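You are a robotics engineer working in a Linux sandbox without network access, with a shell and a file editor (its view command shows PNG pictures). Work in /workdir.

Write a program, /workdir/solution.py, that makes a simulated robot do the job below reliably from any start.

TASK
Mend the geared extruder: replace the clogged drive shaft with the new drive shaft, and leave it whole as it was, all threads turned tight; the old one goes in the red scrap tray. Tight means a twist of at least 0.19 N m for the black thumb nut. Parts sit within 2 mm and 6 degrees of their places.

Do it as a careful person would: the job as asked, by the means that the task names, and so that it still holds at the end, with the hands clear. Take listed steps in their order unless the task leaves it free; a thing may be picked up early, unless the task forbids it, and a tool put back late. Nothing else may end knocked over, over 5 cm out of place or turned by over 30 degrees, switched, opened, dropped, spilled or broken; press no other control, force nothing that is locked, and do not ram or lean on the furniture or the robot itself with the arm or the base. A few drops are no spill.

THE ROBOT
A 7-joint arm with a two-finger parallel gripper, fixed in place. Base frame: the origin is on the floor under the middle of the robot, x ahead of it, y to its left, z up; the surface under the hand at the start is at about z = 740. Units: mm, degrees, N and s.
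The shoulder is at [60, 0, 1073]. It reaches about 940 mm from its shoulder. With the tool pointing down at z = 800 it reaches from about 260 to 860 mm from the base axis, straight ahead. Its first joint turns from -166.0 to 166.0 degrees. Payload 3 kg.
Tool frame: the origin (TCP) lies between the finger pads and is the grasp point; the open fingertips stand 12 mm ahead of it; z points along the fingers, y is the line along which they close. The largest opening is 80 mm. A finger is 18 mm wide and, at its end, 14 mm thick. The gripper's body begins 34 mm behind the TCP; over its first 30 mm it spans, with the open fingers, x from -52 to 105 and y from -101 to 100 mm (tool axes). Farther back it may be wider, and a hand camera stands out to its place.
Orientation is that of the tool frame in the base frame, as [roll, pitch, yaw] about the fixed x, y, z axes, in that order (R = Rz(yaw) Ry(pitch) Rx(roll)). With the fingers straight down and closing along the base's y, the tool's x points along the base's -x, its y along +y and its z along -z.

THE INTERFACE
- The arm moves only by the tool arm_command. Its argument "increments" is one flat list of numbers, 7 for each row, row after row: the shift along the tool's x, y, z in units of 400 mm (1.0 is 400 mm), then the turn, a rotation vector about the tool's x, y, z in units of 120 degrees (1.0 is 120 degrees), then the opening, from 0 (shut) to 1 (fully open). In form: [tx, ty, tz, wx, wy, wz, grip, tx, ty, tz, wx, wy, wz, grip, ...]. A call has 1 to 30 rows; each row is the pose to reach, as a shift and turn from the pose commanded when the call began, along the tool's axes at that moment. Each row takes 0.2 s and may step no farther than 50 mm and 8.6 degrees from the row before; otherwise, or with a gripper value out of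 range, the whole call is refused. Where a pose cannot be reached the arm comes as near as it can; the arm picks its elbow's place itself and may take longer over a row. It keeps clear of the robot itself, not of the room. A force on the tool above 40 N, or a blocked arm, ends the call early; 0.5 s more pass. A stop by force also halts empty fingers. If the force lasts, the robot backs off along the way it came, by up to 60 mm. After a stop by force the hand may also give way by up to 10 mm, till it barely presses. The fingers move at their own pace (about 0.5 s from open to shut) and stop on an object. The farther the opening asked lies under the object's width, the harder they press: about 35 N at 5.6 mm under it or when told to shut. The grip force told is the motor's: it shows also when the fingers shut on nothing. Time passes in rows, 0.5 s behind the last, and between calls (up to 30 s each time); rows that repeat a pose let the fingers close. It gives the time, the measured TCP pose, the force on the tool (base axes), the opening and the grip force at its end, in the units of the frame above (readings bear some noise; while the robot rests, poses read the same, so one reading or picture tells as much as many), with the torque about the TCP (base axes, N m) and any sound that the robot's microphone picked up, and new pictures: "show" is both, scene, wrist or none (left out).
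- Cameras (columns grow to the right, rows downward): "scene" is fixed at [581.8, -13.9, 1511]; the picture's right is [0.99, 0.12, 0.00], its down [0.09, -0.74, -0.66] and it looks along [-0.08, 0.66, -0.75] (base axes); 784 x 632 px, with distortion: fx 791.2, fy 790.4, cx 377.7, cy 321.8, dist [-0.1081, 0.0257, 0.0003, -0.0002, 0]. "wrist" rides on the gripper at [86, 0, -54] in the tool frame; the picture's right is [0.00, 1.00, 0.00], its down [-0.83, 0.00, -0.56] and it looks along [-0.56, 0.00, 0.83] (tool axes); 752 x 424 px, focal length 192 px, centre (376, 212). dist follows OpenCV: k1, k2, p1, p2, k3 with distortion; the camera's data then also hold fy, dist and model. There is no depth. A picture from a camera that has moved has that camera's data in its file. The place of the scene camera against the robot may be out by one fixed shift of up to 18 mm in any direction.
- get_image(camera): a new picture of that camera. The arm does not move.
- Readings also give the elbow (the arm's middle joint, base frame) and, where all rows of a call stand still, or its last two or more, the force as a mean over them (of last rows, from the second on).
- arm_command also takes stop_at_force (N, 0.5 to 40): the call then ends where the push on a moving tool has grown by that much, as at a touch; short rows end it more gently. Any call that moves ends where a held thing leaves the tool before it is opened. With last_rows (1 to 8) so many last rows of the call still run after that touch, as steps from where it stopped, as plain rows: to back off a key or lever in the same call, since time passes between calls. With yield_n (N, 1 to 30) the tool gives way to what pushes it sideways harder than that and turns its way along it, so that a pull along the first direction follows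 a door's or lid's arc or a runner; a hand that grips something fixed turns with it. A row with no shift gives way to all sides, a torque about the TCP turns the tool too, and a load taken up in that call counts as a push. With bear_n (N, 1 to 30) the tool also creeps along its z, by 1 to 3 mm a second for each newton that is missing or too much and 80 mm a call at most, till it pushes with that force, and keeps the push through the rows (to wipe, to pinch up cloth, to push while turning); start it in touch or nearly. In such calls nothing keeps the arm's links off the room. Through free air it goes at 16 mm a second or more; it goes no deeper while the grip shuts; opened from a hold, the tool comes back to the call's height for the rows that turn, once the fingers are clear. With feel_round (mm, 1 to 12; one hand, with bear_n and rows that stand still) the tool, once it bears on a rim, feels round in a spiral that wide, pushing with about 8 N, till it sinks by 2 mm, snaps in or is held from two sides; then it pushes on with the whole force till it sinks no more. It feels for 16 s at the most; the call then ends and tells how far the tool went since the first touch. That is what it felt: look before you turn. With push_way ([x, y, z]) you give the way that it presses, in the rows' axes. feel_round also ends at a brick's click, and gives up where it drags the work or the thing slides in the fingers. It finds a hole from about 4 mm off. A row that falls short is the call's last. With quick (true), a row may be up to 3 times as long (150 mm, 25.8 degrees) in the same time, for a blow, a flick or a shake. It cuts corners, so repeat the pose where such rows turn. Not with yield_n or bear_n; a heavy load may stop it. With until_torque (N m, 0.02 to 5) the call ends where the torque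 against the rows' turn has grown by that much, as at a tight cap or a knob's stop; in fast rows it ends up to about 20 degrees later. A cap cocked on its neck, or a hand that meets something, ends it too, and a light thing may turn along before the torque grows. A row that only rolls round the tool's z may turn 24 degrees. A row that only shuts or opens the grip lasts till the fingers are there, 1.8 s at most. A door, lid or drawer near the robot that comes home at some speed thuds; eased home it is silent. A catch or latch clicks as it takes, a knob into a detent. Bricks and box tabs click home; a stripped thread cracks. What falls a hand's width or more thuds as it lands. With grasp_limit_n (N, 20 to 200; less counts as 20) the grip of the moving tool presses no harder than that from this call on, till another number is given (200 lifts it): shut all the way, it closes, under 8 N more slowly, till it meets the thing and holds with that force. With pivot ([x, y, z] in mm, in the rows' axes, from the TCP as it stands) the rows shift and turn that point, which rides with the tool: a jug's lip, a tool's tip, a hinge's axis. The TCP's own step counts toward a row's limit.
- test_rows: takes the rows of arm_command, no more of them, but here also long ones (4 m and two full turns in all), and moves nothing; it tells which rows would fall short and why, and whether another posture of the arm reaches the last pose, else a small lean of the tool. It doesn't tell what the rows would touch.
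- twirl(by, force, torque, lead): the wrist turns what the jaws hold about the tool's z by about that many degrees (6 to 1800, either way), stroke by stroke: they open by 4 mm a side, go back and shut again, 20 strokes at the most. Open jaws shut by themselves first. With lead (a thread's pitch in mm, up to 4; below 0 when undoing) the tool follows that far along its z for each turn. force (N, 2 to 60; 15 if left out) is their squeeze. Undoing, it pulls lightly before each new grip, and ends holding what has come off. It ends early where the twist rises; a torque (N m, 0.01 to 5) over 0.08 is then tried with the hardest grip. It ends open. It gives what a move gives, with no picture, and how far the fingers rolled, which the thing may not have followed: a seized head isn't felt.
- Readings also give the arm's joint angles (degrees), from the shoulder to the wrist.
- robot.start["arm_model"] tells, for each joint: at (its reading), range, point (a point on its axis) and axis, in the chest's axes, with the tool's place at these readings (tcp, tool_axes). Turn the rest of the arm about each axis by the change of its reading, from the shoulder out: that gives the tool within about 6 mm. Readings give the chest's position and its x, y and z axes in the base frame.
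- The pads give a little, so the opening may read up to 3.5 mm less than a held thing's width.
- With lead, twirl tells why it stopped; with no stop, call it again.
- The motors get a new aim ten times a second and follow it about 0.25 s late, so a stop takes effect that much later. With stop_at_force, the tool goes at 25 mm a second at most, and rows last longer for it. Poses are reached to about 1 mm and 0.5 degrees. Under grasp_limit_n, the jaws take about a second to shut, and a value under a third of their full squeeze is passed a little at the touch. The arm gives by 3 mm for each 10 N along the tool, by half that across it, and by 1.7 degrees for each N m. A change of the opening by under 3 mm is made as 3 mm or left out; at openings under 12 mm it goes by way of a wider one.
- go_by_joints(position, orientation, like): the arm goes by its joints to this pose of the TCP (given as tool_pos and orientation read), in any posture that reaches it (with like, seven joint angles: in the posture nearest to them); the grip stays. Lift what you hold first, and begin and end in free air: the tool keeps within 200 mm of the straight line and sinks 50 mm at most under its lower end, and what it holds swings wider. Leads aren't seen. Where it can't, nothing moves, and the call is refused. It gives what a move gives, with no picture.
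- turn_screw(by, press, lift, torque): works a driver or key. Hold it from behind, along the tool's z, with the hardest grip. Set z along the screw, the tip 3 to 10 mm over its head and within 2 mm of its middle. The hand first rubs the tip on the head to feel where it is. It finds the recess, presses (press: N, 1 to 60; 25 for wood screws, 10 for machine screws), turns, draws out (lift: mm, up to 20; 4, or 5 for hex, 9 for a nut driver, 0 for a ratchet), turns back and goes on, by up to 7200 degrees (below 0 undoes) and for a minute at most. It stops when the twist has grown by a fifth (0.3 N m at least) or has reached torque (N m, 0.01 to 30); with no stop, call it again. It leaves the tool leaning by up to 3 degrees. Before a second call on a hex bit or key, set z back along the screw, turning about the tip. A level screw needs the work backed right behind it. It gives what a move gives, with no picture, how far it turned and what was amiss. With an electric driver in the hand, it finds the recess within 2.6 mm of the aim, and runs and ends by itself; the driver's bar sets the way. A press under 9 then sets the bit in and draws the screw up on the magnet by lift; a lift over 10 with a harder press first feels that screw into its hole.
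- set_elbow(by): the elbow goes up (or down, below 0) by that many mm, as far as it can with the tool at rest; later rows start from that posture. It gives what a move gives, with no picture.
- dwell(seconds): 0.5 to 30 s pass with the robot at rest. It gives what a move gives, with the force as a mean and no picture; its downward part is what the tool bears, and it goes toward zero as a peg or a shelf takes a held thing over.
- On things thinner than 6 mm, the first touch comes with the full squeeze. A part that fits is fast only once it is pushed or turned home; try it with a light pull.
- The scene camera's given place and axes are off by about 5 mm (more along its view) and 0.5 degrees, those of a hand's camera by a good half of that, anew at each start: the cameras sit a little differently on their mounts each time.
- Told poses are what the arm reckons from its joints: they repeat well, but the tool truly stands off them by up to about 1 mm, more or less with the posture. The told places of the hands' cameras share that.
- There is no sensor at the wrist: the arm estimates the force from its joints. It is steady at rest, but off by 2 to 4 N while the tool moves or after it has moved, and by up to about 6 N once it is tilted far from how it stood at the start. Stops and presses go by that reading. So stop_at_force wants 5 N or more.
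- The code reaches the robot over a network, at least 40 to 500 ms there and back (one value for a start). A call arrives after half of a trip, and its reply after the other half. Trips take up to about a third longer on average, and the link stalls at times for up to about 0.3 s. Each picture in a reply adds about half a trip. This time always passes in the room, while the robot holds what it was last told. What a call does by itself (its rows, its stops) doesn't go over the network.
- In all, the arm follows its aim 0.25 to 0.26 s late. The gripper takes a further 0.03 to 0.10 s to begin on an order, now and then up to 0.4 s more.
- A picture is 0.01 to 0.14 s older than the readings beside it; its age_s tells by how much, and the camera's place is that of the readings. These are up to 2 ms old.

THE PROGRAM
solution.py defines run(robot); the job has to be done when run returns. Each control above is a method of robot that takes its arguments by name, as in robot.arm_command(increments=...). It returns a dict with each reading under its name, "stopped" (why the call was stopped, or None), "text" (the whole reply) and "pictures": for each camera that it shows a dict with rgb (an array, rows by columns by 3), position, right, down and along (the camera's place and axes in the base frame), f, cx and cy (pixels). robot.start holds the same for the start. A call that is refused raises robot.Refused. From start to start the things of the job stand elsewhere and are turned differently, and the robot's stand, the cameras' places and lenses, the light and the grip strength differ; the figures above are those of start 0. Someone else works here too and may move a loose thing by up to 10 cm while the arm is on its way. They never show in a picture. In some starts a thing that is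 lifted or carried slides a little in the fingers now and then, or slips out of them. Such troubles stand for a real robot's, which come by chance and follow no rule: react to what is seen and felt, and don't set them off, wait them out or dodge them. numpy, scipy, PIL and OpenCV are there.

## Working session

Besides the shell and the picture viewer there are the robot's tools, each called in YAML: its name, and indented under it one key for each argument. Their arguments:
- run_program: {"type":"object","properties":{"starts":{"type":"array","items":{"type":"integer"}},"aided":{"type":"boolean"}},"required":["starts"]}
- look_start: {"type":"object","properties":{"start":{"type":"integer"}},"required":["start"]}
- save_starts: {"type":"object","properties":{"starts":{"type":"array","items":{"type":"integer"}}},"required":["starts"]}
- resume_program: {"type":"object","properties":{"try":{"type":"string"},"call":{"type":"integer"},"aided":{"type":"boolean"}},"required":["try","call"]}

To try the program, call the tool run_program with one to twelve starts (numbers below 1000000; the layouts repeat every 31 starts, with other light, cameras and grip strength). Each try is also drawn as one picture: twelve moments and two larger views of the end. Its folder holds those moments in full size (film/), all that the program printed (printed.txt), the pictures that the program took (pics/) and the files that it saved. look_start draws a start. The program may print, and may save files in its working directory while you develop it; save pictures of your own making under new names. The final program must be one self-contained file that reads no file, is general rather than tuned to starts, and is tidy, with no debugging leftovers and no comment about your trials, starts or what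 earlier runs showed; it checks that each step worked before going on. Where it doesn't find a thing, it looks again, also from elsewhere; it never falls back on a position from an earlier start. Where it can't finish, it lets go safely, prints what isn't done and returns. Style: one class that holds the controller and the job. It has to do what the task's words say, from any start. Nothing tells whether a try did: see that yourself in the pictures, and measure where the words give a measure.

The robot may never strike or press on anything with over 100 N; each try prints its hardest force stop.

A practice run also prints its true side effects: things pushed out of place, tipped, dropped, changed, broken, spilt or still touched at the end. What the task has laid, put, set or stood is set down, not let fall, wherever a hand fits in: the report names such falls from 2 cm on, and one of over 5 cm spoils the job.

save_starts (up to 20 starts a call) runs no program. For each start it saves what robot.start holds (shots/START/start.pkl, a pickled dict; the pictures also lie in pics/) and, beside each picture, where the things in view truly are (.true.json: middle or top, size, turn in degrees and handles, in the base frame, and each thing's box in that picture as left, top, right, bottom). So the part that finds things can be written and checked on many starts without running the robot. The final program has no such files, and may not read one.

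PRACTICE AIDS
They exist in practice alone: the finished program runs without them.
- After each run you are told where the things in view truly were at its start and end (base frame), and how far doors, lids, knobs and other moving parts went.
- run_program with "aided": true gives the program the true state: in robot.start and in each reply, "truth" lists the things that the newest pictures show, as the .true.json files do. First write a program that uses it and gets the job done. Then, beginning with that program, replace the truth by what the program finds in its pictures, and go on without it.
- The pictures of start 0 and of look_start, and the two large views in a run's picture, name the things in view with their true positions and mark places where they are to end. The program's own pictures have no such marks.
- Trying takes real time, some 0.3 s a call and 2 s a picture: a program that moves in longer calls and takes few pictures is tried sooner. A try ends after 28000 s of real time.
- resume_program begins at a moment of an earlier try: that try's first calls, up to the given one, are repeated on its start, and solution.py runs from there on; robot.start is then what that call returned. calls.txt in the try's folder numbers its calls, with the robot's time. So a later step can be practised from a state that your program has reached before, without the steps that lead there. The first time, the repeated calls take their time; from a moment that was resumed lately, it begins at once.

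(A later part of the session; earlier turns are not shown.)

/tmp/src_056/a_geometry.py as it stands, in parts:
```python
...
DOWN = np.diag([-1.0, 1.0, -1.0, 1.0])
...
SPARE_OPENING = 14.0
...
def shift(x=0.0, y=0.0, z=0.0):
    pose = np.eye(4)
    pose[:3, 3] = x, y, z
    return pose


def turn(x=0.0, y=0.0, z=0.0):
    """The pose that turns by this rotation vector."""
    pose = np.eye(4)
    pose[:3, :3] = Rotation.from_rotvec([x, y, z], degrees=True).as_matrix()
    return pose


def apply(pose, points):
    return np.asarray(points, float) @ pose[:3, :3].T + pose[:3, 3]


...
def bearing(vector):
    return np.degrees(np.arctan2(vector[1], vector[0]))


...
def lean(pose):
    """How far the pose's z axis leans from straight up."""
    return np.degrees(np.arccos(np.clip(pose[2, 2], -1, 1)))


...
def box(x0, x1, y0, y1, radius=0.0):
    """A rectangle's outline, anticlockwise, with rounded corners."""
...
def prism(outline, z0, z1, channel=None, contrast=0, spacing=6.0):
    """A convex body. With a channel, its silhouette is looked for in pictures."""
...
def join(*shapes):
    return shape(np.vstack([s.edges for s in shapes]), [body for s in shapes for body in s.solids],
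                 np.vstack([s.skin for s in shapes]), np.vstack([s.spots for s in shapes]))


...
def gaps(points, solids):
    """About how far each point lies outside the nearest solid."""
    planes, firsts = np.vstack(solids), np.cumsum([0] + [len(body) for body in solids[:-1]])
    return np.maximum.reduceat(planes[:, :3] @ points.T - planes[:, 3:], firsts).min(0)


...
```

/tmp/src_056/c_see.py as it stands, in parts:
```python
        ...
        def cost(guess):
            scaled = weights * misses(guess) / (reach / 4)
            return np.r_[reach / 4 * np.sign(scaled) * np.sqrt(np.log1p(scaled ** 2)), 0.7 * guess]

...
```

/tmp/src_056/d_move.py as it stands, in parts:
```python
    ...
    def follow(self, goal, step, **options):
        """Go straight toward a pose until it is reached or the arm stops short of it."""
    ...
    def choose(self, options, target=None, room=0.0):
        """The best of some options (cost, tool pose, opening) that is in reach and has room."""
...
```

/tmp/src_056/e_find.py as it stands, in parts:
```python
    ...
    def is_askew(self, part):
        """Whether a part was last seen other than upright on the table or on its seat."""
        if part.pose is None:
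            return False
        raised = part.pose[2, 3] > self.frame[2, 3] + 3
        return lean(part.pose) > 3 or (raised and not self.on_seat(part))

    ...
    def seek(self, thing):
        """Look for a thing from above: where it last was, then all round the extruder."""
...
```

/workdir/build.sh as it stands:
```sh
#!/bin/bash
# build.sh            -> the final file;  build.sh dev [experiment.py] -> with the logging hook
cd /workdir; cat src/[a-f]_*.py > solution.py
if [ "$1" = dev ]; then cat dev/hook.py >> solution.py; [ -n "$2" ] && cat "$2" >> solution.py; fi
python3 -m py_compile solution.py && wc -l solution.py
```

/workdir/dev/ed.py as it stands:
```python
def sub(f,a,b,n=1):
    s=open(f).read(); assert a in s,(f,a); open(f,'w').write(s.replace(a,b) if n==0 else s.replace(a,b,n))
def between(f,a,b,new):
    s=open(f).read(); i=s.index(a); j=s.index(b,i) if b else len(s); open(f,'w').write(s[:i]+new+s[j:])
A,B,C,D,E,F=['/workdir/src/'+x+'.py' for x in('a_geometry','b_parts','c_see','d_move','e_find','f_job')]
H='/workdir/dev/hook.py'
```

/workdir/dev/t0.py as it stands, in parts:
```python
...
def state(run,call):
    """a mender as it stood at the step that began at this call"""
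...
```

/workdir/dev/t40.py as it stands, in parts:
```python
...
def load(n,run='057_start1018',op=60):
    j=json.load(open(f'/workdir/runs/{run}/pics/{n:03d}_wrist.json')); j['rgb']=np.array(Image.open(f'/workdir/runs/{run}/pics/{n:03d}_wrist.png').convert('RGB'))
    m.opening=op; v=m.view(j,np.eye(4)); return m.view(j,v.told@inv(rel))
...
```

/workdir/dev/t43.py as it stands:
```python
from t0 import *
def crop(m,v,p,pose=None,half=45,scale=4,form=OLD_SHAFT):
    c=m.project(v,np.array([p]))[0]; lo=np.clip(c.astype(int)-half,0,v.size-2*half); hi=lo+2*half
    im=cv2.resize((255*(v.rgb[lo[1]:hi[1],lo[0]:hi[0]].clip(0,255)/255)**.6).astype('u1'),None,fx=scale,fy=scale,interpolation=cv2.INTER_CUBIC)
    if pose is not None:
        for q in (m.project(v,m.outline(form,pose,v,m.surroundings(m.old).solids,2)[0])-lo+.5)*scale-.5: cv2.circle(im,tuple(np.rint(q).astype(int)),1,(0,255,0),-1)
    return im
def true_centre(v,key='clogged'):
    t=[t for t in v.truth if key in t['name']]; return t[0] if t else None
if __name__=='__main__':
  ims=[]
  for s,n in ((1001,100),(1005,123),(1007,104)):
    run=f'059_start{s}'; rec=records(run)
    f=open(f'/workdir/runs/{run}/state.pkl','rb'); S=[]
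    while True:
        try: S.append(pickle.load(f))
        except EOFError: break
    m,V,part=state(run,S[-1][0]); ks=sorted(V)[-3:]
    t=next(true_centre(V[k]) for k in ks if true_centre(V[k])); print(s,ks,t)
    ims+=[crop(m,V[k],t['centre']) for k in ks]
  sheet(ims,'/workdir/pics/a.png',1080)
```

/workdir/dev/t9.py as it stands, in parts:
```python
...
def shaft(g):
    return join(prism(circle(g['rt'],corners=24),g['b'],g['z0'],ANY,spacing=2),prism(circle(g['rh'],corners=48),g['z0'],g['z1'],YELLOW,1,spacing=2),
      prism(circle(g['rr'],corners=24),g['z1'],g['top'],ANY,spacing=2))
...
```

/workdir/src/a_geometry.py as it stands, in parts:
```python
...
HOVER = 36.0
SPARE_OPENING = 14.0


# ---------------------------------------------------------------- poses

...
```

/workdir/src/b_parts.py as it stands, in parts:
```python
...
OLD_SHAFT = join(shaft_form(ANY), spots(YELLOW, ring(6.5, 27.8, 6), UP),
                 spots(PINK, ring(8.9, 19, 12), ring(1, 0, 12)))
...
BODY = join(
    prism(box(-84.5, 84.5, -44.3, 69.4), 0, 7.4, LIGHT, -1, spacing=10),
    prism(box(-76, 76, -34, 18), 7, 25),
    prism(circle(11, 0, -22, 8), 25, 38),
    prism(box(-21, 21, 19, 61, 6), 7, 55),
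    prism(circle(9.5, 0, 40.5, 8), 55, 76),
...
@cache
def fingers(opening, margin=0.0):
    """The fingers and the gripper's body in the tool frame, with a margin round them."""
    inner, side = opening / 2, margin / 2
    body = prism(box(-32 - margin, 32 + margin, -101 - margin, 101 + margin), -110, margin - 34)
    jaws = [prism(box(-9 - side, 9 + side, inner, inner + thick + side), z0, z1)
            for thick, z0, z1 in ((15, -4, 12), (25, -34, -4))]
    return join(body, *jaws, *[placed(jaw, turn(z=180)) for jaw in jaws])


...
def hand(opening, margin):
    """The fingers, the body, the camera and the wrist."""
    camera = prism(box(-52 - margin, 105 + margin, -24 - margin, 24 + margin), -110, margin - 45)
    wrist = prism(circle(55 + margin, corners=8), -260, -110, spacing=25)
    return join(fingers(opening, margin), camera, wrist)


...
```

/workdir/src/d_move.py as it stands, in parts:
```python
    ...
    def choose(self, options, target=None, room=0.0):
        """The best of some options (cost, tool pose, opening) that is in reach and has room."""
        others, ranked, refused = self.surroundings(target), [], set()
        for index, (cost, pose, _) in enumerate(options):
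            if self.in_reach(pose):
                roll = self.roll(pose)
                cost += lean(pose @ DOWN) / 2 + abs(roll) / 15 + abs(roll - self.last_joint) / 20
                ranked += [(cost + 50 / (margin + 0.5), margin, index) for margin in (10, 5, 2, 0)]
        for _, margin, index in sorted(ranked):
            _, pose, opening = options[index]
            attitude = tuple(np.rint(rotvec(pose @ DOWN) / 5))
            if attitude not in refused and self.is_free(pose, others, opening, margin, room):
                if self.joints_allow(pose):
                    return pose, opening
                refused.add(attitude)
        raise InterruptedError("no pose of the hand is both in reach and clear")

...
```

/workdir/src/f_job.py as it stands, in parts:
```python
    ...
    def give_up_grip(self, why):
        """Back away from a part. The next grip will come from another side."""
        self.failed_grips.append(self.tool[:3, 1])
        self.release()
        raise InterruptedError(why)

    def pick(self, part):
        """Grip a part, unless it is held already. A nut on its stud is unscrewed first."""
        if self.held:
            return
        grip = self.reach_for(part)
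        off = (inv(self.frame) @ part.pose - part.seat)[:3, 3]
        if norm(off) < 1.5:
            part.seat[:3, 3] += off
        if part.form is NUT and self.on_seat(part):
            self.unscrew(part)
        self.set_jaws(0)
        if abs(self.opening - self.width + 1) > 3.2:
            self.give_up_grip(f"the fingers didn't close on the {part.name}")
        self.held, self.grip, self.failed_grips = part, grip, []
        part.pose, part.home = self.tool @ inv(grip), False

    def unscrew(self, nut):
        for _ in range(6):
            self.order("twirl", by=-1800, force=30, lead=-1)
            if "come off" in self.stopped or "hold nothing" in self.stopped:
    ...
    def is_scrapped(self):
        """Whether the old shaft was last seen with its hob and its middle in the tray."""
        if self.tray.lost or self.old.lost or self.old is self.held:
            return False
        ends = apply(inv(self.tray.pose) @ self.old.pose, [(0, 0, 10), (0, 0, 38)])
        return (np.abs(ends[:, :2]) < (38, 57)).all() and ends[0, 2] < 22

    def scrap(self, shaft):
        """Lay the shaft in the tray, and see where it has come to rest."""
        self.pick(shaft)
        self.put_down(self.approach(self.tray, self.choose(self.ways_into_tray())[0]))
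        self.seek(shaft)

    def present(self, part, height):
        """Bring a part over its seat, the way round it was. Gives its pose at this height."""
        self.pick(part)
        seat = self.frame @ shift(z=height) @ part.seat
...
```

```bash
cd /workdir/dev; cat > t52.py <<'E'
# planner coverage for shafts lying on the block / round the motor, with the real choose()
from t43 import *
from multiprocessing import Pool
def lying(tip,heading,z=35): return shift(tip[0],tip[1],z)@turn(z=heading)@turn(y=90)
rng=np.random.default_rng(0); poses=[]
while len(poses)<60:
    h=rng.uniform(0,360); c=np.array([rng.normal(0,14),rng.uniform(-34,18)]); P=lying(c-19*np.array([np.cos(np.radians(h)),np.sin(np.radians(h))]),h)
    if gaps(apply(P,OLD_SHAFT.skin),BODY.solids[2:]).min()>-0.3: poses.append(P)
M=[state(r,n)[0] for r,n in (('066_start1102',247),('066_start1110',226))]
def plan(m,pose):
    m.joints_allow=lambda tool: lean(tool@DOWN)<33; m.held=None
    part=m.old; part.pose=pose; level=pose@turn(z=bearing(pose[2,:2]))
    try: g,o=m.choose([(c,level@h,w+14) for c,h,w in part.holds],part); return round(o-14),(inv(m.frame)@g)[:3,3].round().tolist()
    except InterruptedError: return 0,None
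def one(i): m=M[i%2]; return plan(m,m.frame@poses[i])[0]
if __name__=='__main__':
    print([plan(m,m.old.pose) for m in M]); t=time.time()
    with Pool(2) as p: R=np.array(p.map(one,range(len(poses))))
    print(dict(zip(*[a.tolist() for a in np.unique(R,return_counts=True)])),round(time.time()-t))
E
python3 t52.py
python3 - <<'E'
from ed import *
sub(B,'''def fingers(opening, margin=0.0):
    """The fingers and the gripper's body in the tool frame, with a margin round them."""
    inner, side = opening / 2, margin / 2
''','''def fingers(opening, margin=0.0, stroke=0.0):
    """The gripper's body and its fingers, all along a closing stroke, with a margin round them."""
    inner, outer, side = max(opening - stroke, 0) / 2, (opening + margin) / 2, 9 + margin / 2
''')
sub(B,'prism(box(-9 - side, 9 + side, inner, inner + thick + side), z0, z1)','prism(box(-side, side, inner, outer + thick), z0, z1)')
sub(B,'"""The fingers, the body, the camera and the wrist."""','"""The room that the fingers, the body, the camera and the wrist take, in the tool frame."""')
sub(B,'join(fingers(opening, margin), camera, wrist)','join(fingers(opening, margin, SPARE_OPENING), camera, wrist)')
E
python3 t52.py
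python3 - <<'E'
from ed import *
sub(D,'''                ranked += [(cost + 50 / (margin + 0.5), margin, index) for margin in (10, 5, 2, 0)]
''','''                ranked += [(cost + price, margin, index) for margin, price in MARGINS.items()]
''')
sub(A,'SPARE_OPENING = 14.0\n','''SPARE_OPENING = 14.0
# Margins round the hand, each with its cost. The hand's model is a little larger than the hand.
MARGINS = {10: 5, 5: 9, 2: 20, 0: 100, -2: 400}
''')
E
python3 t52.py
```

```text
[(8, [35.0, -4.0, 42.0]), (0, None)]
{0: 2, 8: 9, 21: 49} 504
[(21, [6.0, 1.0, 51.0]), (0, None)]
Still running in the background as job /tmp/bash_jobs.1000/784fb3b8adec (pid 12019).
```

```bash
cat /tmp/bash_jobs.1000/784fb3b8adec/stdout /tmp/bash_jobs.1000/784fb3b8adec/stderr
```

```text
[(8, [35.0, -4.0, 42.0]), (0, None)]
{0: 2, 8: 9, 21: 49} 504
[(21, [6.0, 1.0, 51.0]), (0, None)]
{0: 2, 8: 9, 21: 49} 523
[(21, [6.0, 1.0, 51.0]), (21, [23.0, 12.0, 51.0])]
{0: 2, 8: 9, 21: 49} 553
```

```bash
cd /workdir/dev; python3 - <<'E'
from ed import *
sub(F,'''            self.give_up_grip(f"the fingers didn't close on the {part.name}")
''','''            self.give_up_grip(f"the fingers didn't close on the {part.name}")
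        if self.is_askew(part):
            # The part may be wedged, or the fingers may have caught a piece of the extruder.
            self.follow(shift(z=10) @ self.aim, 3, stop_at_force=20)
            if self.stopped:
                self.give_up_grip(f"the {part.name} doesn't come with a light pull")
''')
E
python3 mkresume.py scrap 066_start1102:247 066_start1110:226; cd ..; ./build.sh dev dev/resume_exp.py
```

```text
1446 solution.py
```

resume_program:
  try: "066_start1102"
  call: 247
  aided: true

```text
start 1102: the program ran to its end; ended at 969 s after 35 calls; force stops 0; side effects: none; picture: runs/067_start1102/film.png
truly, at the start (base frame, mm): idler bearing middle [437.0, 508.0, 775.0], turned -45.0 degrees; new drive shaft middle [475.0, 331.0, 775.0], turned 32.0 degrees; green bearing cover middle [453.0, 523.0, 791.0], turned -45.0 degrees; small white gear middle [481.0, 552.0, 807.0], turned 45.0 degrees; big white gear middle [453.0, 523.0, 808.0], turned -45.0 degrees; black thumb nut middle [409.0, 567.0, 803.0], turned -45.0 degrees; black thumb nut middle [496.0, 479.0, 803.0], turned -45.0 degrees; clogged drive shaft middle [453.0, 523.0, 790.0], turned -45.0 degrees; red scrap tray top [608.0, 389.0, 744.0], turned -45.0 degrees; brown pizza box right front ear middle [628.0, 85.0, 741.0], turned to -0.0 degrees (shut 90.0, open 0.0); brown pizza box right side middle [707.0, 5.0, 741.0], turned to 0.0 degrees (shut 90.0, open 0.0); brown pizza box inner wall middle [664.0, 198.0, 741.0], turned to 0.0 degrees (shut 90.0, open 0.0); brown pizza box wall top middle [684.0, 179.0, 741.0], turned to -0.0 degrees (shut 90.0, open 0.0); brown pizza box front wall middle [704.0, 159.0, 741.0], turned to -0.0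 degrees (shut 90.0, open 0.0)
truly, at the end (base frame, mm): idler bearing middle [437.0, 507.0, 775.0], turned -42.0 degrees; new drive shaft middle [475.0, 331.0, 775.0], turned 32.0 degrees; green bearing cover middle [343.0, 442.0, 745.0], turned -16.0 degrees; small white gear middle [481.0, 552.0, 807.0], turned 45.0 degrees; big white gear middle [307.0, 373.0, 752.0], turned -45.0 degrees; black thumb nut middle [281.0, 547.0, 747.0], turned -154.0 degrees; black thumb nut middle [418.0, 346.0, 747.0], turned -67.0 degrees; clogged drive shaft middle [630.0, 416.0, 761.0], turned -135.0 degrees; red scrap tray top [610.0, 391.0, 744.0], turned -45.0 degrees; red scrap tray middle [610.0, 391.0, 754.0], turned -45.0 degrees; brown pizza box inner wall middle [664.0, 198.0, 741.0], turned to 0.0 degrees (shut 90.0, open 0.0); brown pizza box left front ear middle [778.0, 235.0, 741.0], turned to -0.0 degrees (shut 90.0, open 0.0); brown pizza box wall top middle [684.0, 179.0, 741.0], turned to -0.0 degrees (shut 90.0, open 0.0); brown pizza box front wall middle [704.0, 159.0, 741.0], turned to -0.0 degrees (shut 90.0, open 0.0); red printed pulley middle [884.0, 262.0, 748.0], turned -45.0 degrees; leaflet middle [561.0, 770.0, 873.0], turned -43.0 degrees
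truly, parts that move: brown pizza box right front ear turns from 90 (shut) to 0 (open) degrees: -0 at the start, -0 to -0 on the way, -0 at the end; brown pizza box right side turns from 90 (shut) to 0 (open) degrees: 0 at the start, 0 to 0 on the way, 0 at the end; brown pizza box inner wall turns from 90 (shut) to 0 (open) degrees: 0 at the start, 0 to 0 on the way, 0 at the end; brown pizza box wall top turns from 90 (shut) to 0 (open) degrees: -0 at the start, -0 to -0 on the way, -0 at the end; brown pizza box front wall turns from 90 (shut) to 0 (open) degrees: -0 at the start, -0 to -0 on the way, -0 at the end; brown pizza box left front ear turns from 90 (shut) to 0 (open) degrees: -0 at the start, -0 to -0 on the way, -0 at the end; brown pizza box left side turns from 90 (shut) to 0 (open) degrees: 0 at the start, 0 to 0 on the way, 0 at the end
RECOVERED, mishaps 1
t 969.2 calls 35 cpu 28
```

resume_program:
  try: "066_start1110"
  call: 226
  aided: true

```text
start 1110: the program ran to its end; ended at 958 s after 39 calls; force stops 0; side effects: none; picture: runs/068_start1110/film.png
truly, at the start (base frame, mm): idler bearing middle [472.0, -614.0, 775.0], turned -135.0 degrees; new drive shaft middle [372.0, -576.0, 775.0], turned 1.0 degrees; green bearing cover middle [488.0, -629.0, 791.0], turned -135.0 degrees; small white gear middle [517.0, -658.0, 807.0], turned -45.0 degrees; big white gear middle [488.0, -629.0, 808.0], turned -135.0 degrees; black thumb nut middle [532.0, -585.0, 803.0], turned -135.0 degrees; black thumb nut middle [444.0, -673.0, 803.0], turned -135.0 degrees; clogged drive shaft middle [488.0, -629.0, 790.0], turned -135.0 degrees; red scrap tray top [354.0, -785.0, 744.0], turned -135.0 degrees
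truly, at the end (base frame, mm): idler bearing middle [472.0, -613.0, 775.0], turned -131.0 degrees; new drive shaft middle [372.0, -576.0, 775.0], turned 1.0 degrees; green bearing cover middle [440.0, -465.0, 745.0], turned 135.0 degrees; small white gear middle [517.0, -658.0, 807.0], turned -45.0 degrees; big white gear middle [339.0, -482.0, 752.0], turned -135.0 degrees; black thumb nut middle [512.0, -456.0, 747.0], turned 62.0 degrees; black thumb nut middle [314.0, -654.0, 747.0], turned 97.0 degrees; clogged drive shaft middle [348.0, -742.0, 762.0], turned -37.0 degrees; red scrap tray top [354.0, -784.0, 744.0], turned -135.0 degrees; red scrap tray middle [354.0, -784.0, 754.0], turned -135.0 degrees; brown pizza box inner wall middle [163.0, -841.0, 741.0], turned to 0.0 degrees (shut 90.0, open 0.0); brown pizza box wall top middle [143.0, -861.0, 741.0], turned to -0.0 degrees (shut 90.0, open 0.0); brown pizza box left front ear middle [200.0, -954.0, 741.0], turned to -0.0 degrees (shut 90.0, open 0.0); brown pizza box front wall middle [124.0, -880.0, 741.0], turned to -0.0 degrees (shut 90.0, open 0.0); brown pizza box right front ear middle [50.0, -805.0, 741.0], turned to -0.0 degrees (shut 90.0, open 0.0); red printed pulley middle [226.0, -1061.0, 748.0], turned -135.0 degrees
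truly, parts that move: brown pizza box inner wall turns from 90 (shut) to 0 (open) degrees: 0 at the start, 0 to 0 on the way, 0 at the end; brown pizza box wall top turns from 90 (shut) to 0 (open) degrees: -0 at the start, -0 to -0 on the way, -0 at the end; brown pizza box right front ear turns from 90 (shut) to 0 (open) degrees: -0 at the start, -0 to -0 on the way, -0 at the end; brown pizza box left front ear turns from 90 (shut) to 0 (open) degrees: -0 at the start, -0 to -0 on the way, -0 at the end; brown pizza box front wall turns from 90 (shut) to 0 (open) degrees: -0 at the start, -0 to -0 on the way, -0 at the end
RECOVERED, mishaps 2
t 957.9 calls 39 cpu 46
```

```bash
cd /workdir; dev/lq 067_start1102 0 40; echo; dev/lq 068_start1110 0 40
```

```text
3 CONFIRM shaft 0.42 [-11.9 3.6 34.1] lean 85.5 err [31.9 -4.3 3.6] tilt 96
5 low [ 6.1 0.8 51. ] op 35.1 
6 shut [ 5.7 1.5 51.8] op 16.9 
7 pick>follow [ 5.5 0.8 60.2] op 16.9 
11 CONFIRM scrap tray 0.44 [205.9 14.3 0. ] lean 0.0 err [ 2.9 -0.3 12.8] tilt 0
13 GRIP shaft 0.37 moved [ 0. -0. 0.] [ 0. -0. -0.] err [ 2.2 -30.2 0.6] tilt 90
15 low [206.8 28.9 46.2] op 16.9 TOUCH 
16 SAY the shaft met something on its way down.
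19 CONFIRM scrap tray 0.47 [206.1 15.6 0. ] lean 0.0 err [ 3.2 -0.4 12.8] tilt 0
21 GRIP shaft 0.33 moved [-0.6 -0. 5.4] [ 0.1 -14.6 -0. ] err [ 6.7 -30.7 -3.9] tilt 89
24 low [206.8 27.6 46.2] op 16.9 TOUCH 
34 SPOT shaft 0.29 [197.6 18.5 14.7] lean 96.1 err [ 6.7 2.4 -10.2] tilt 68
34 SPOT_FALLEN shaft 0.47 [200.2 18.6 8.7] lean 67.5 err [1.9 1.2 0.7] tilt 68
34 SAY RECOVERED, mishaps 1
35 SAY t 969.2 calls 35 cpu 28

3 CONFIRM shaft 0.43 [44.4 11.5 35.3] lean 91.5 err [-1.3 0.2 -0.7] tilt 90
5 low [23.3 11.2 50.8] op 35.4 
6 shut [22.6 13.2 51.7] op 18.6 
7 pick>follow [22.7 11.9 60.4] op 0.0 stopped in row 4: the held thing left the tool; the commande 
9 SAY the shaft doesn't come with a light pull.
16 SPOT shaft 0.41 [266.8 239.8 9.8] lean 84.2 err [248.5 196.1 -21.8] tilt 90
16 SPOT_FALLEN shaft 0.37 [ 6.4 12.5 36.3] lean 91.9 err [29.4 3.9 -0. ] tilt 90
19 CONFIRM shaft 0.4 [ 6.6 11. 35.8] lean 91.5 err [29.5 4.9 -0.2] tilt 90
21 low [25.3 12. 50.2] op 35.0 
22 shut [25.4 12. 50.5] op 22.6 
23 pick>follow [25.7 11.7 60.3] op 22.6 
27 CONFIRM scrap tray 0.6 [203.8 15.8 0. ] lean 0.0 err [-2.1 1. 12.9] tilt 0
29 GRIP shaft 0.31 moved [-0. 0.1 2. ] [-0. 0.6 0. ] err [-1.9 30. 6.8] tilt 107
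31 move>follow [203.7 -2.9 45.7] op 0.0 stopped in row 2: the held thing left the tool; the commande 
31 SAY the shaft slipped out of the fingers.
38 SPOT shaft 0.38 [187.9 13.4 0.2] lean 65.4 err [-3.4 4.1 -7.6] tilt 67
38 SAY RECOVERED, mishaps 2
39 SAY t 957.9 calls 39 cpu 46
```

```bash
cd /workdir/dev; cat > t53.py <<'E'
from t0 import *
R=[]
for d in sorted(glob.glob('/workdir/runs/0[45]*_start*/state.pkl')):
    if int(d.split('/')[-2][:3]) not in (45,46,47,50,51,52,53,54,55,58): continue
    f=open(d,'rb'); S=None
    while True:
        try: s=pickle.load(f)
        except EOFError: break
        if s[1].startswith('new') and S is None and prev.startswith('clog'): S=s
        prev=s[1]
    if S is None: continue
    old,tray=S[6][5][0],S[6][6][0]
    e=apply(inv(tray)@old,[(0,0,0),(0,0,66)]); R.append(np.abs(e).ravel())
    if (np.abs(e[:,:2])>(34,50)).any() or e[1,2]>20: print(d.split('/')[-2],e.round().tolist())
R=np.array(R); print(len(R),np.quantile(R,[.5,.9,1],axis=0).round())
E
python3 t53.py
```

```text
46 [[ 1. 25. 14.  1. 41. 13.]
 [ 3. 33. 15.  3. 45. 15.]
 [12. 37. 15. 30. 46. 17.]]
```

```bash
cd /workdir/dev; python3 - <<'E'
from ed import *
sub(F,'''        """Whether the old shaft was last seen with its hob and its middle in the tray."""
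''','''        """Whether the old shaft was last seen in the tray. At worst its rod may lean on the rim."""
''')
sub(F,'''        ends = apply(inv(self.tray.pose) @ self.old.pose, [(0, 0, 10), (0, 0, 38)])
''','''        length = 66 if self.old.mishaps < 5 else 38
        ends = apply(inv(self.tray.pose) @ self.old.pose, [(0, 0, 10), (0, 0, length)])
''')
sub(F,'''        self.seek(shaft)

''','''        self.seek(shaft)
        if not self.is_scrapped():
            raise InterruptedError(f"the {shaft.name} doesn't lie wholly in the tray")

''')
E
cd ..; ./build.sh dev dev/resume_exp.py
```

```text
1449 solution.py
```

resume_program:
  try: "066_start1102"
  call: 247
  aided: true

```text
start 1102: the program ran to its end; ended at 1025 s after 72 calls; force stops 0; side effects: none; picture: runs/069_start1102/film.png
truly, at the start (base frame, mm): idler bearing middle [437.0, 508.0, 775.0], turned -45.0 degrees; new drive shaft middle [475.0, 331.0, 775.0], turned 32.0 degrees; green bearing cover middle [453.0, 523.0, 791.0], turned -45.0 degrees; small white gear middle [481.0, 552.0, 807.0], turned 45.0 degrees; big white gear middle [453.0, 523.0, 808.0], turned -45.0 degrees; black thumb nut middle [409.0, 567.0, 803.0], turned -45.0 degrees; black thumb nut middle [496.0, 479.0, 803.0], turned -45.0 degrees; clogged drive shaft middle [453.0, 523.0, 790.0], turned -45.0 degrees; red scrap tray top [608.0, 389.0, 744.0], turned -45.0 degrees; brown pizza box right front ear middle [628.0, 85.0, 741.0], turned to -0.0 degrees (shut 90.0, open 0.0); brown pizza box right side middle [707.0, 5.0, 741.0], turned to 0.0 degrees (shut 90.0, open 0.0); brown pizza box inner wall middle [664.0, 198.0, 741.0], turned to 0.0 degrees (shut 90.0, open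 0.0); brown pizza box wall top middle [684.0, 179.0, 741.0], turned to -0.0 degrees (shut 90.0, open 0.0); brown pizza box front wall middle [704.0, 159.0, 741.0], turned to -0.0 degrees (shut 90.0, open 0.0)
truly, at the end (base frame, mm): idler bearing middle [437.0, 507.0, 775.0], turned -42.0 degrees; new drive shaft middle [475.0, 331.0, 775.0], turned 32.0 degrees; green bearing cover middle [343.0, 442.0, 745.0], turned -16.0 degrees; small white gear middle [481.0, 552.0, 807.0], turned 45.0 degrees; big white gear middle [307.0, 373.0, 752.0], turned -45.0 degrees; black thumb nut middle [281.0, 547.0, 747.0], turned -154.0 degrees; black thumb nut middle [418.0, 346.0, 747.0], turned -67.0 degrees; clogged drive shaft middle [619.0, 395.0, 753.0], turned -46.0 degrees; red scrap tray top [617.0, 395.0, 744.0], turned -46.0 degrees; red scrap tray middle [617.0, 395.0, 754.0], turned -46.0 degrees; brown pizza box inner wall middle [664.0, 198.0, 741.0], turned to 0.0 degrees (shut 90.0, open 0.0); brown pizza box left front ear middle [778.0, 235.0, 741.0], turned to -0.0 degrees (shut 90.0, open 0.0); brown pizza box wall top middle [684.0, 179.0, 741.0], turned to -0.0 degrees (shut 90.0, open 0.0); brown pizza box front wall middle [704.0, 159.0, 741.0], turned to -0.0 degrees (shut 90.0, open 0.0); red printed pulley middle [884.0, 262.0, 748.0], turned -45.0 degrees; leaflet middle [561.0, 770.0, 873.0], turned -43.0 degrees
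truly, parts that move: brown pizza box right front ear turns from 90 (shut) to 0 (open) degrees: -0 at the start, -0 to -0 on the way, -0 at the end; brown pizza box right side turns from 90 (shut) to 0 (open) degrees: 0 at the start, 0 to 0 on the way, 0 at the end; brown pizza box inner wall turns from 90 (shut) to 0 (open) degrees: 0 at the start, 0 to 0 on the way, 0 at the end; brown pizza box wall top turns from 90 (shut) to 0 (open) degrees: -0 at the start, -0 to -0 on the way, -0 at the end; brown pizza box front wall turns from 90 (shut) to 0 (open) degrees: -0 at the start, -0 to -0 on the way, -0 at the end; brown pizza box left front ear turns from 90 (shut) to 0 (open) degrees: -0 at the start, -0 to -0 on the way, -0 at the end; brown pizza box left side turns from 90 (shut) to 0 (open) degrees: 0 at the start, 0 to 0 on the way, 0 at the end
RECOVERED, mishaps 4
t 1024.6 calls 72 cpu 31
```

```bash
cd /workdir; dev/lq 069_start1102 0 60
```

```text
3 CONFIRM shaft 0.47 [-12.1 3.3 34.2] lean 85.7 err [31.9 -3.7 3.6] tilt 96
5 low [ 5.2 0.7 51. ] op 34.8 
6 shut [ 4.9 0.7 51.6] op 16.9 
7 pick>follow [ 5.5 0.5 61.2] op 16.9 
11 CONFIRM scrap tray 0.44 [206. 16. 0.] lean 0.0 err [ 3.1 1.3 12.8] tilt 0
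13 GRIP shaft 0.38 moved [0. 0. 0.] [-0. 0. 0.] err [ 2. -30.6 0.9] tilt 90
15 low [206.4 30.7 46.3] op 16.9 TOUCH 
16 SAY the shaft met something on its way down.
19 CONFIRM scrap tray 0.42 [206.2 15.3 0. ] lean 0.0 err [ 3.3 -0.7 12.8] tilt 0
21 GRIP shaft 0.36 moved [0. 0. 0.] [-0. 0. 0.] err [ 1.4 -30.7 1. ] tilt 89
23 low [206.4 30.1 45.7] op 16.9 TOUCH 
24 SAY the shaft met something on its way down.
27 CONFIRM scrap tray 0.42 [207.2 18.3 0. ] lean 0.0 err [ 2.9 -0.6 12.8] tilt 0
29 GRIP shaft 0.36 moved [0. 0. 0.] [-0. 0. 0.] err [ 2.3 -31.3 1.4] tilt 87
31 low [207. 31.8 45.6] op 16.9 TOUCH 
32 SAY the shaft met something on its way down.
35 CONFIRM scrap tray 0.43 [207.8 21.7 0. ] lean 0.0 err [ 2.7 -0.7 12.8] tilt 0
37 GRIP shaft 0.39 moved [0. 0. 0.] [-0. 0. 0.] err [ 1.2 -31.3 1.2] tilt 86
38 move>follow [207.6 33.3 42.6] op 0.0 stopped in row 2: the held thing left the tool; the commande 
38 SAY the shaft slipped out of the fingers.
45 SPOT shaft 0.3 [210. 23. 14.1] lean 96.0 err [ -3.7 2.1 -11.7] tilt 67
45 SPOT_FALLEN shaft 0.48 [207.1 23.5 8.7] lean 65.4 err [2.2 0.6 0.8] tilt 67
49 CONFIRM shaft 0.62 [207.6 24.7 7.8] lean 64.6 err [2.6 1.6 0.4] tilt 67
51 low [209.3 76.4 40. ] op 21.3 
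52 shut [209.1 76.5 40. ] op 6.0 
53 pick>follow [209. 76.2 48.4] op 6.0 
58 CONFIRM scrap tray 0.45 [207.6 25.3 0. ] lean 0.0 err [ 2.6 1.4 12.8] tilt 0
60 GRIP shaft 0.37 moved [0. 0. 0.] [-0. -0. 0.] err [ 0.5 -1.6 1. ] tilt 78
62 low [207. 1.4 27.9] op 6.0 
71 SPOT shaft 0.44 [209.2 61. 14.2] lean 92.2 err [ 1.9 -0.1 -0.3] tilt 90
71 SAY RECOVERED, mishaps 4
72 SAY t 1024.6 calls 72 cpu 31
```

```bash
cd /workdir; ls runs/056_start1009 runs/057_start1027 | head -20; head -c 900 runs/056_start1009/calls.txt; echo; grep -n -i "force\b.*limit\|40 N" runs/056_start1009/calls.txt runs/057_start1027/calls.txt | cut -c1-250 | head; cat runs/056_start1009/printed.txt runs/057_start1027/printed.txt; grep -l "passed its limit" runs/0[45]*/log.txt | wc -l; grep -h "passed its limit" runs/04[4-7]*/log.txt runs/05[0-8]*/log.txt | grep -v SAY | cut -c1-130 | head -20
```

```text
runs/056_start1009:
calls.txt
film
film.png
pics
printed.txt
solution.py

runs/057_start1027:
calls.txt
film
film.png
pics
printed.txt
solution.py
1 11.6 s go_by_joints
2 12.8 s arm_command
3 12.9 s get_image
4 16.7 s arm_command
5 16.8 s get_image
6 22.1 s arm_command
7 23.1 s arm_command
8 23.2 s get_image
9 26.5 s arm_command
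10 26.6 s get_image
11 28.2 s arm_command
12 31.6 s arm_command
13 32.7 s arm_command
14 52.2 s arm_command
15 55.0 s arm_command
16 55.1 s get_image
17 59.9 s arm_command
18 60.0 s get_image
19 63.0 s arm_command
20 63.1 s get_image
21 76.0 s arm_command
22 77.0 s arm_command
23 77.1 s get_image
24 78.5 s arm_command
25 81.9 s arm_command
26 83.3 s arm_command
27 85.1 s arm_command
28 87.7 s arm_command
29 89.1 s arm_command
30 89.2 s get_image
31 90.7 s arm_command
32 91.7 s arm_command
33 93.8 s arm_command
34 94.7 s arm_command
35 95.7 s arm_command
36 97.1 s arm_command
37 99.1 s arm_command
38 99.2 s get_image
39 100.6 s arm_command
40 104.0 s arm_command
41 169.9 s twirl
42 241.6 s twirl
43 272.1 s t
The extruder is mended.
Mishap: the fingers didn't close on the bearing cover.
The extruder is mended.
4
172 t858    attempt>tighten twirl [-61.   -0.1  68.2] q7 26.3 F [-1.1, 0.3, -0.8] op 41.1 the force on the tool passed its limit a
214 t1087    attempt>tighten twirl [64.9 -2.  68.1] q7 64.9 F [-1.8, -0.8, 0.0] op 38.4 the force on the tool passed its limit at 
206 t997    attempt>tighten twirl [62.3  0.2 68.7] q7 -37.3 F [-0.7, 0.1, 0.3] op 41.0 the force on the tool passed its limit at 4
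284 t1243    release>set_jaws arm_c [ 0.1  0.4 81.1] q7 11.9 F [-2.9, -2.1, 0.5] op 26.1 stopped in row 1: the force on the tool p
```

```bash
cd /workdir; ./build.sh; awk 'length>100{print FILENAME": "FNR}' solution.py; python3 -m pyflakes solution.py 2>&1 | head; grep -n -i "truth\|open(\|pickle\|debug\|trial\|start [0-9]" solution.py; md5sum solution.py; rm -rf /tmp/src_070; cp -r src /tmp/src_070; cp solution.py dev/final_070.py; diff dev/final_056.py solution.py
```

```text
1369 solution.py
python3.13: No module named pyflakes
99053f139d554581b3d9ebe7098b1533  solution.py
28a29,30
> # Margins round the hand, each with its cost. The hand's model is a little larger than the hand.
> MARGINS = {10: 5, 5: 9, 2: 20, 0: 100, -2: 400}
250c252
< # Base plate, block, idler, motor, pinion, hot end, and the two pillars with their studs.
---
> # Base plate, block, idler, motor, pinion, hot end, inlet, guide tubes, pillars and studs.
253c255
<     prism(box(-76, 76, -34, 16), 7, 25),
---
>     prism(box(-76, 76, -34, 18), 7, 25),
255c257
<     prism(box(-21, 21, 19, 61), 7, 55),
---
>     prism(box(-21, 21, 19, 61, 6), 7, 55),
258a261
>     *[prism(box(x, x + 33, -12, -8), 33, 37) for x in (-50, 17)],
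279,281c282,284
< def fingers(opening, margin=0.0):
<     """The fingers and the gripper's body in the tool frame, with a margin round them."""
<     inner, side = opening / 2, margin / 2
---
> def fingers(opening, margin=0.0, stroke=0.0):
>     """The gripper's body and its fingers, all along a closing stroke, with a margin round them."""
>     inner, outer, side = max(opening - stroke, 0) / 2, (opening + margin) / 2, 9 + margin / 2
283c286
<     jaws = [prism(box(-9 - side, 9 + side, inner, inner + thick + side), z0, z1)
---
>     jaws = [prism(box(-side, side, inner, outer + thick), z0, z1)
290c293
<     """The fingers, the body, the camera and the wrist."""
---
>     """The room that the fingers, the body, the camera and the wrist take, in the tool frame."""
293c296
<     return join(fingers(opening, margin), camera, wrist)
---
>     return join(fingers(opening, margin, SPARE_OPENING), camera, wrist)
356a360,363
>     # In a tight spot, a lying shaft is pinched by the top of its hob, from end to end.
>     pinches = [(cost + abs(skew) + 2 * abs(x), pose @ turn(z=90 + way + skew) @ shift(x), 21)
>                for cost, pose, _ in grips(21, 0, (19,), (0, 15, -15), (90,), (15.5,), 60)
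>                for way, skew, x in product((0, 180), range(-45, 46, 15), (0, 5, -5))]
362c369,370
<                  + grips(18, 0, (19,), around, (*across, *np.negative(across)), (0, 4, 8), 70))
---
>                  + grips(18, 0, (19,), around, (*across, *np.negative(across)), (0, 4, 8), 70)
>                  + pinches)
699c707
<                 ranked += [(cost + 50 / (margin + 0.5), margin, index) for margin in (10, 5, 2, 0)]
---
>                 ranked += [(cost + price, margin, index) for margin, price in MARGINS.items()]
1081c1089
<         if abs(self.opening - self.width + 1) > 2.5:
---
>         if abs(self.opening - self.width + 1) > 3.2:
1082a1091,1095
>         if self.is_askew(part):
>             # The part may be wedged, or the fingers may have caught a piece of the extruder.
>             self.follow(shift(z=10) @ self.aim, 3, stop_at_force=20)
>             if self.stopped:
>                 self.give_up_grip(f"the {part.name} doesn't come with a light pull")
1104a1118,1121
>     def holds_ends(self):
>         """Whether the fingers close along the held part's axis."""
>         return abs(self.grip[2, 1]) > 0.5
> 
1111c1128
<         tilt = bearing([-self.grip[2, 2], self.grip[2, 0]])
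---
>         tilt = 90 if self.holds_ends() else bearing([-self.grip[2, 2], self.grip[2, 0]])
1143c1160
<         square = turn(z=90 - bearing(self.grip[:2, 1]))
---
>         square = turn(z=90 - bearing(self.grip[:2, 0 if self.holds_ends() else 1]))
1154c1171
<         """Whether the old shaft was last seen with its hob and its middle in the tray."""
---
>         """Whether the old shaft was last seen in the tray. At worst its rod may lean on the rim."""
1157c1174,1175
<         ends = apply(inv(self.tray.pose) @ self.old.pose, [(0, 0, 10), (0, 0, 38)])
---
>         length = 66 if self.old.mishaps < 5 else 38
>         ends = apply(inv(self.tray.pose) @ self.old.pose, [(0, 0, 10), (0, 0, length)])
1164a1183,1184
>         if not self.is_scrapped():
>             raise InterruptedError(f"the {shaft.name} doesn't lie wholly in the tray")
```

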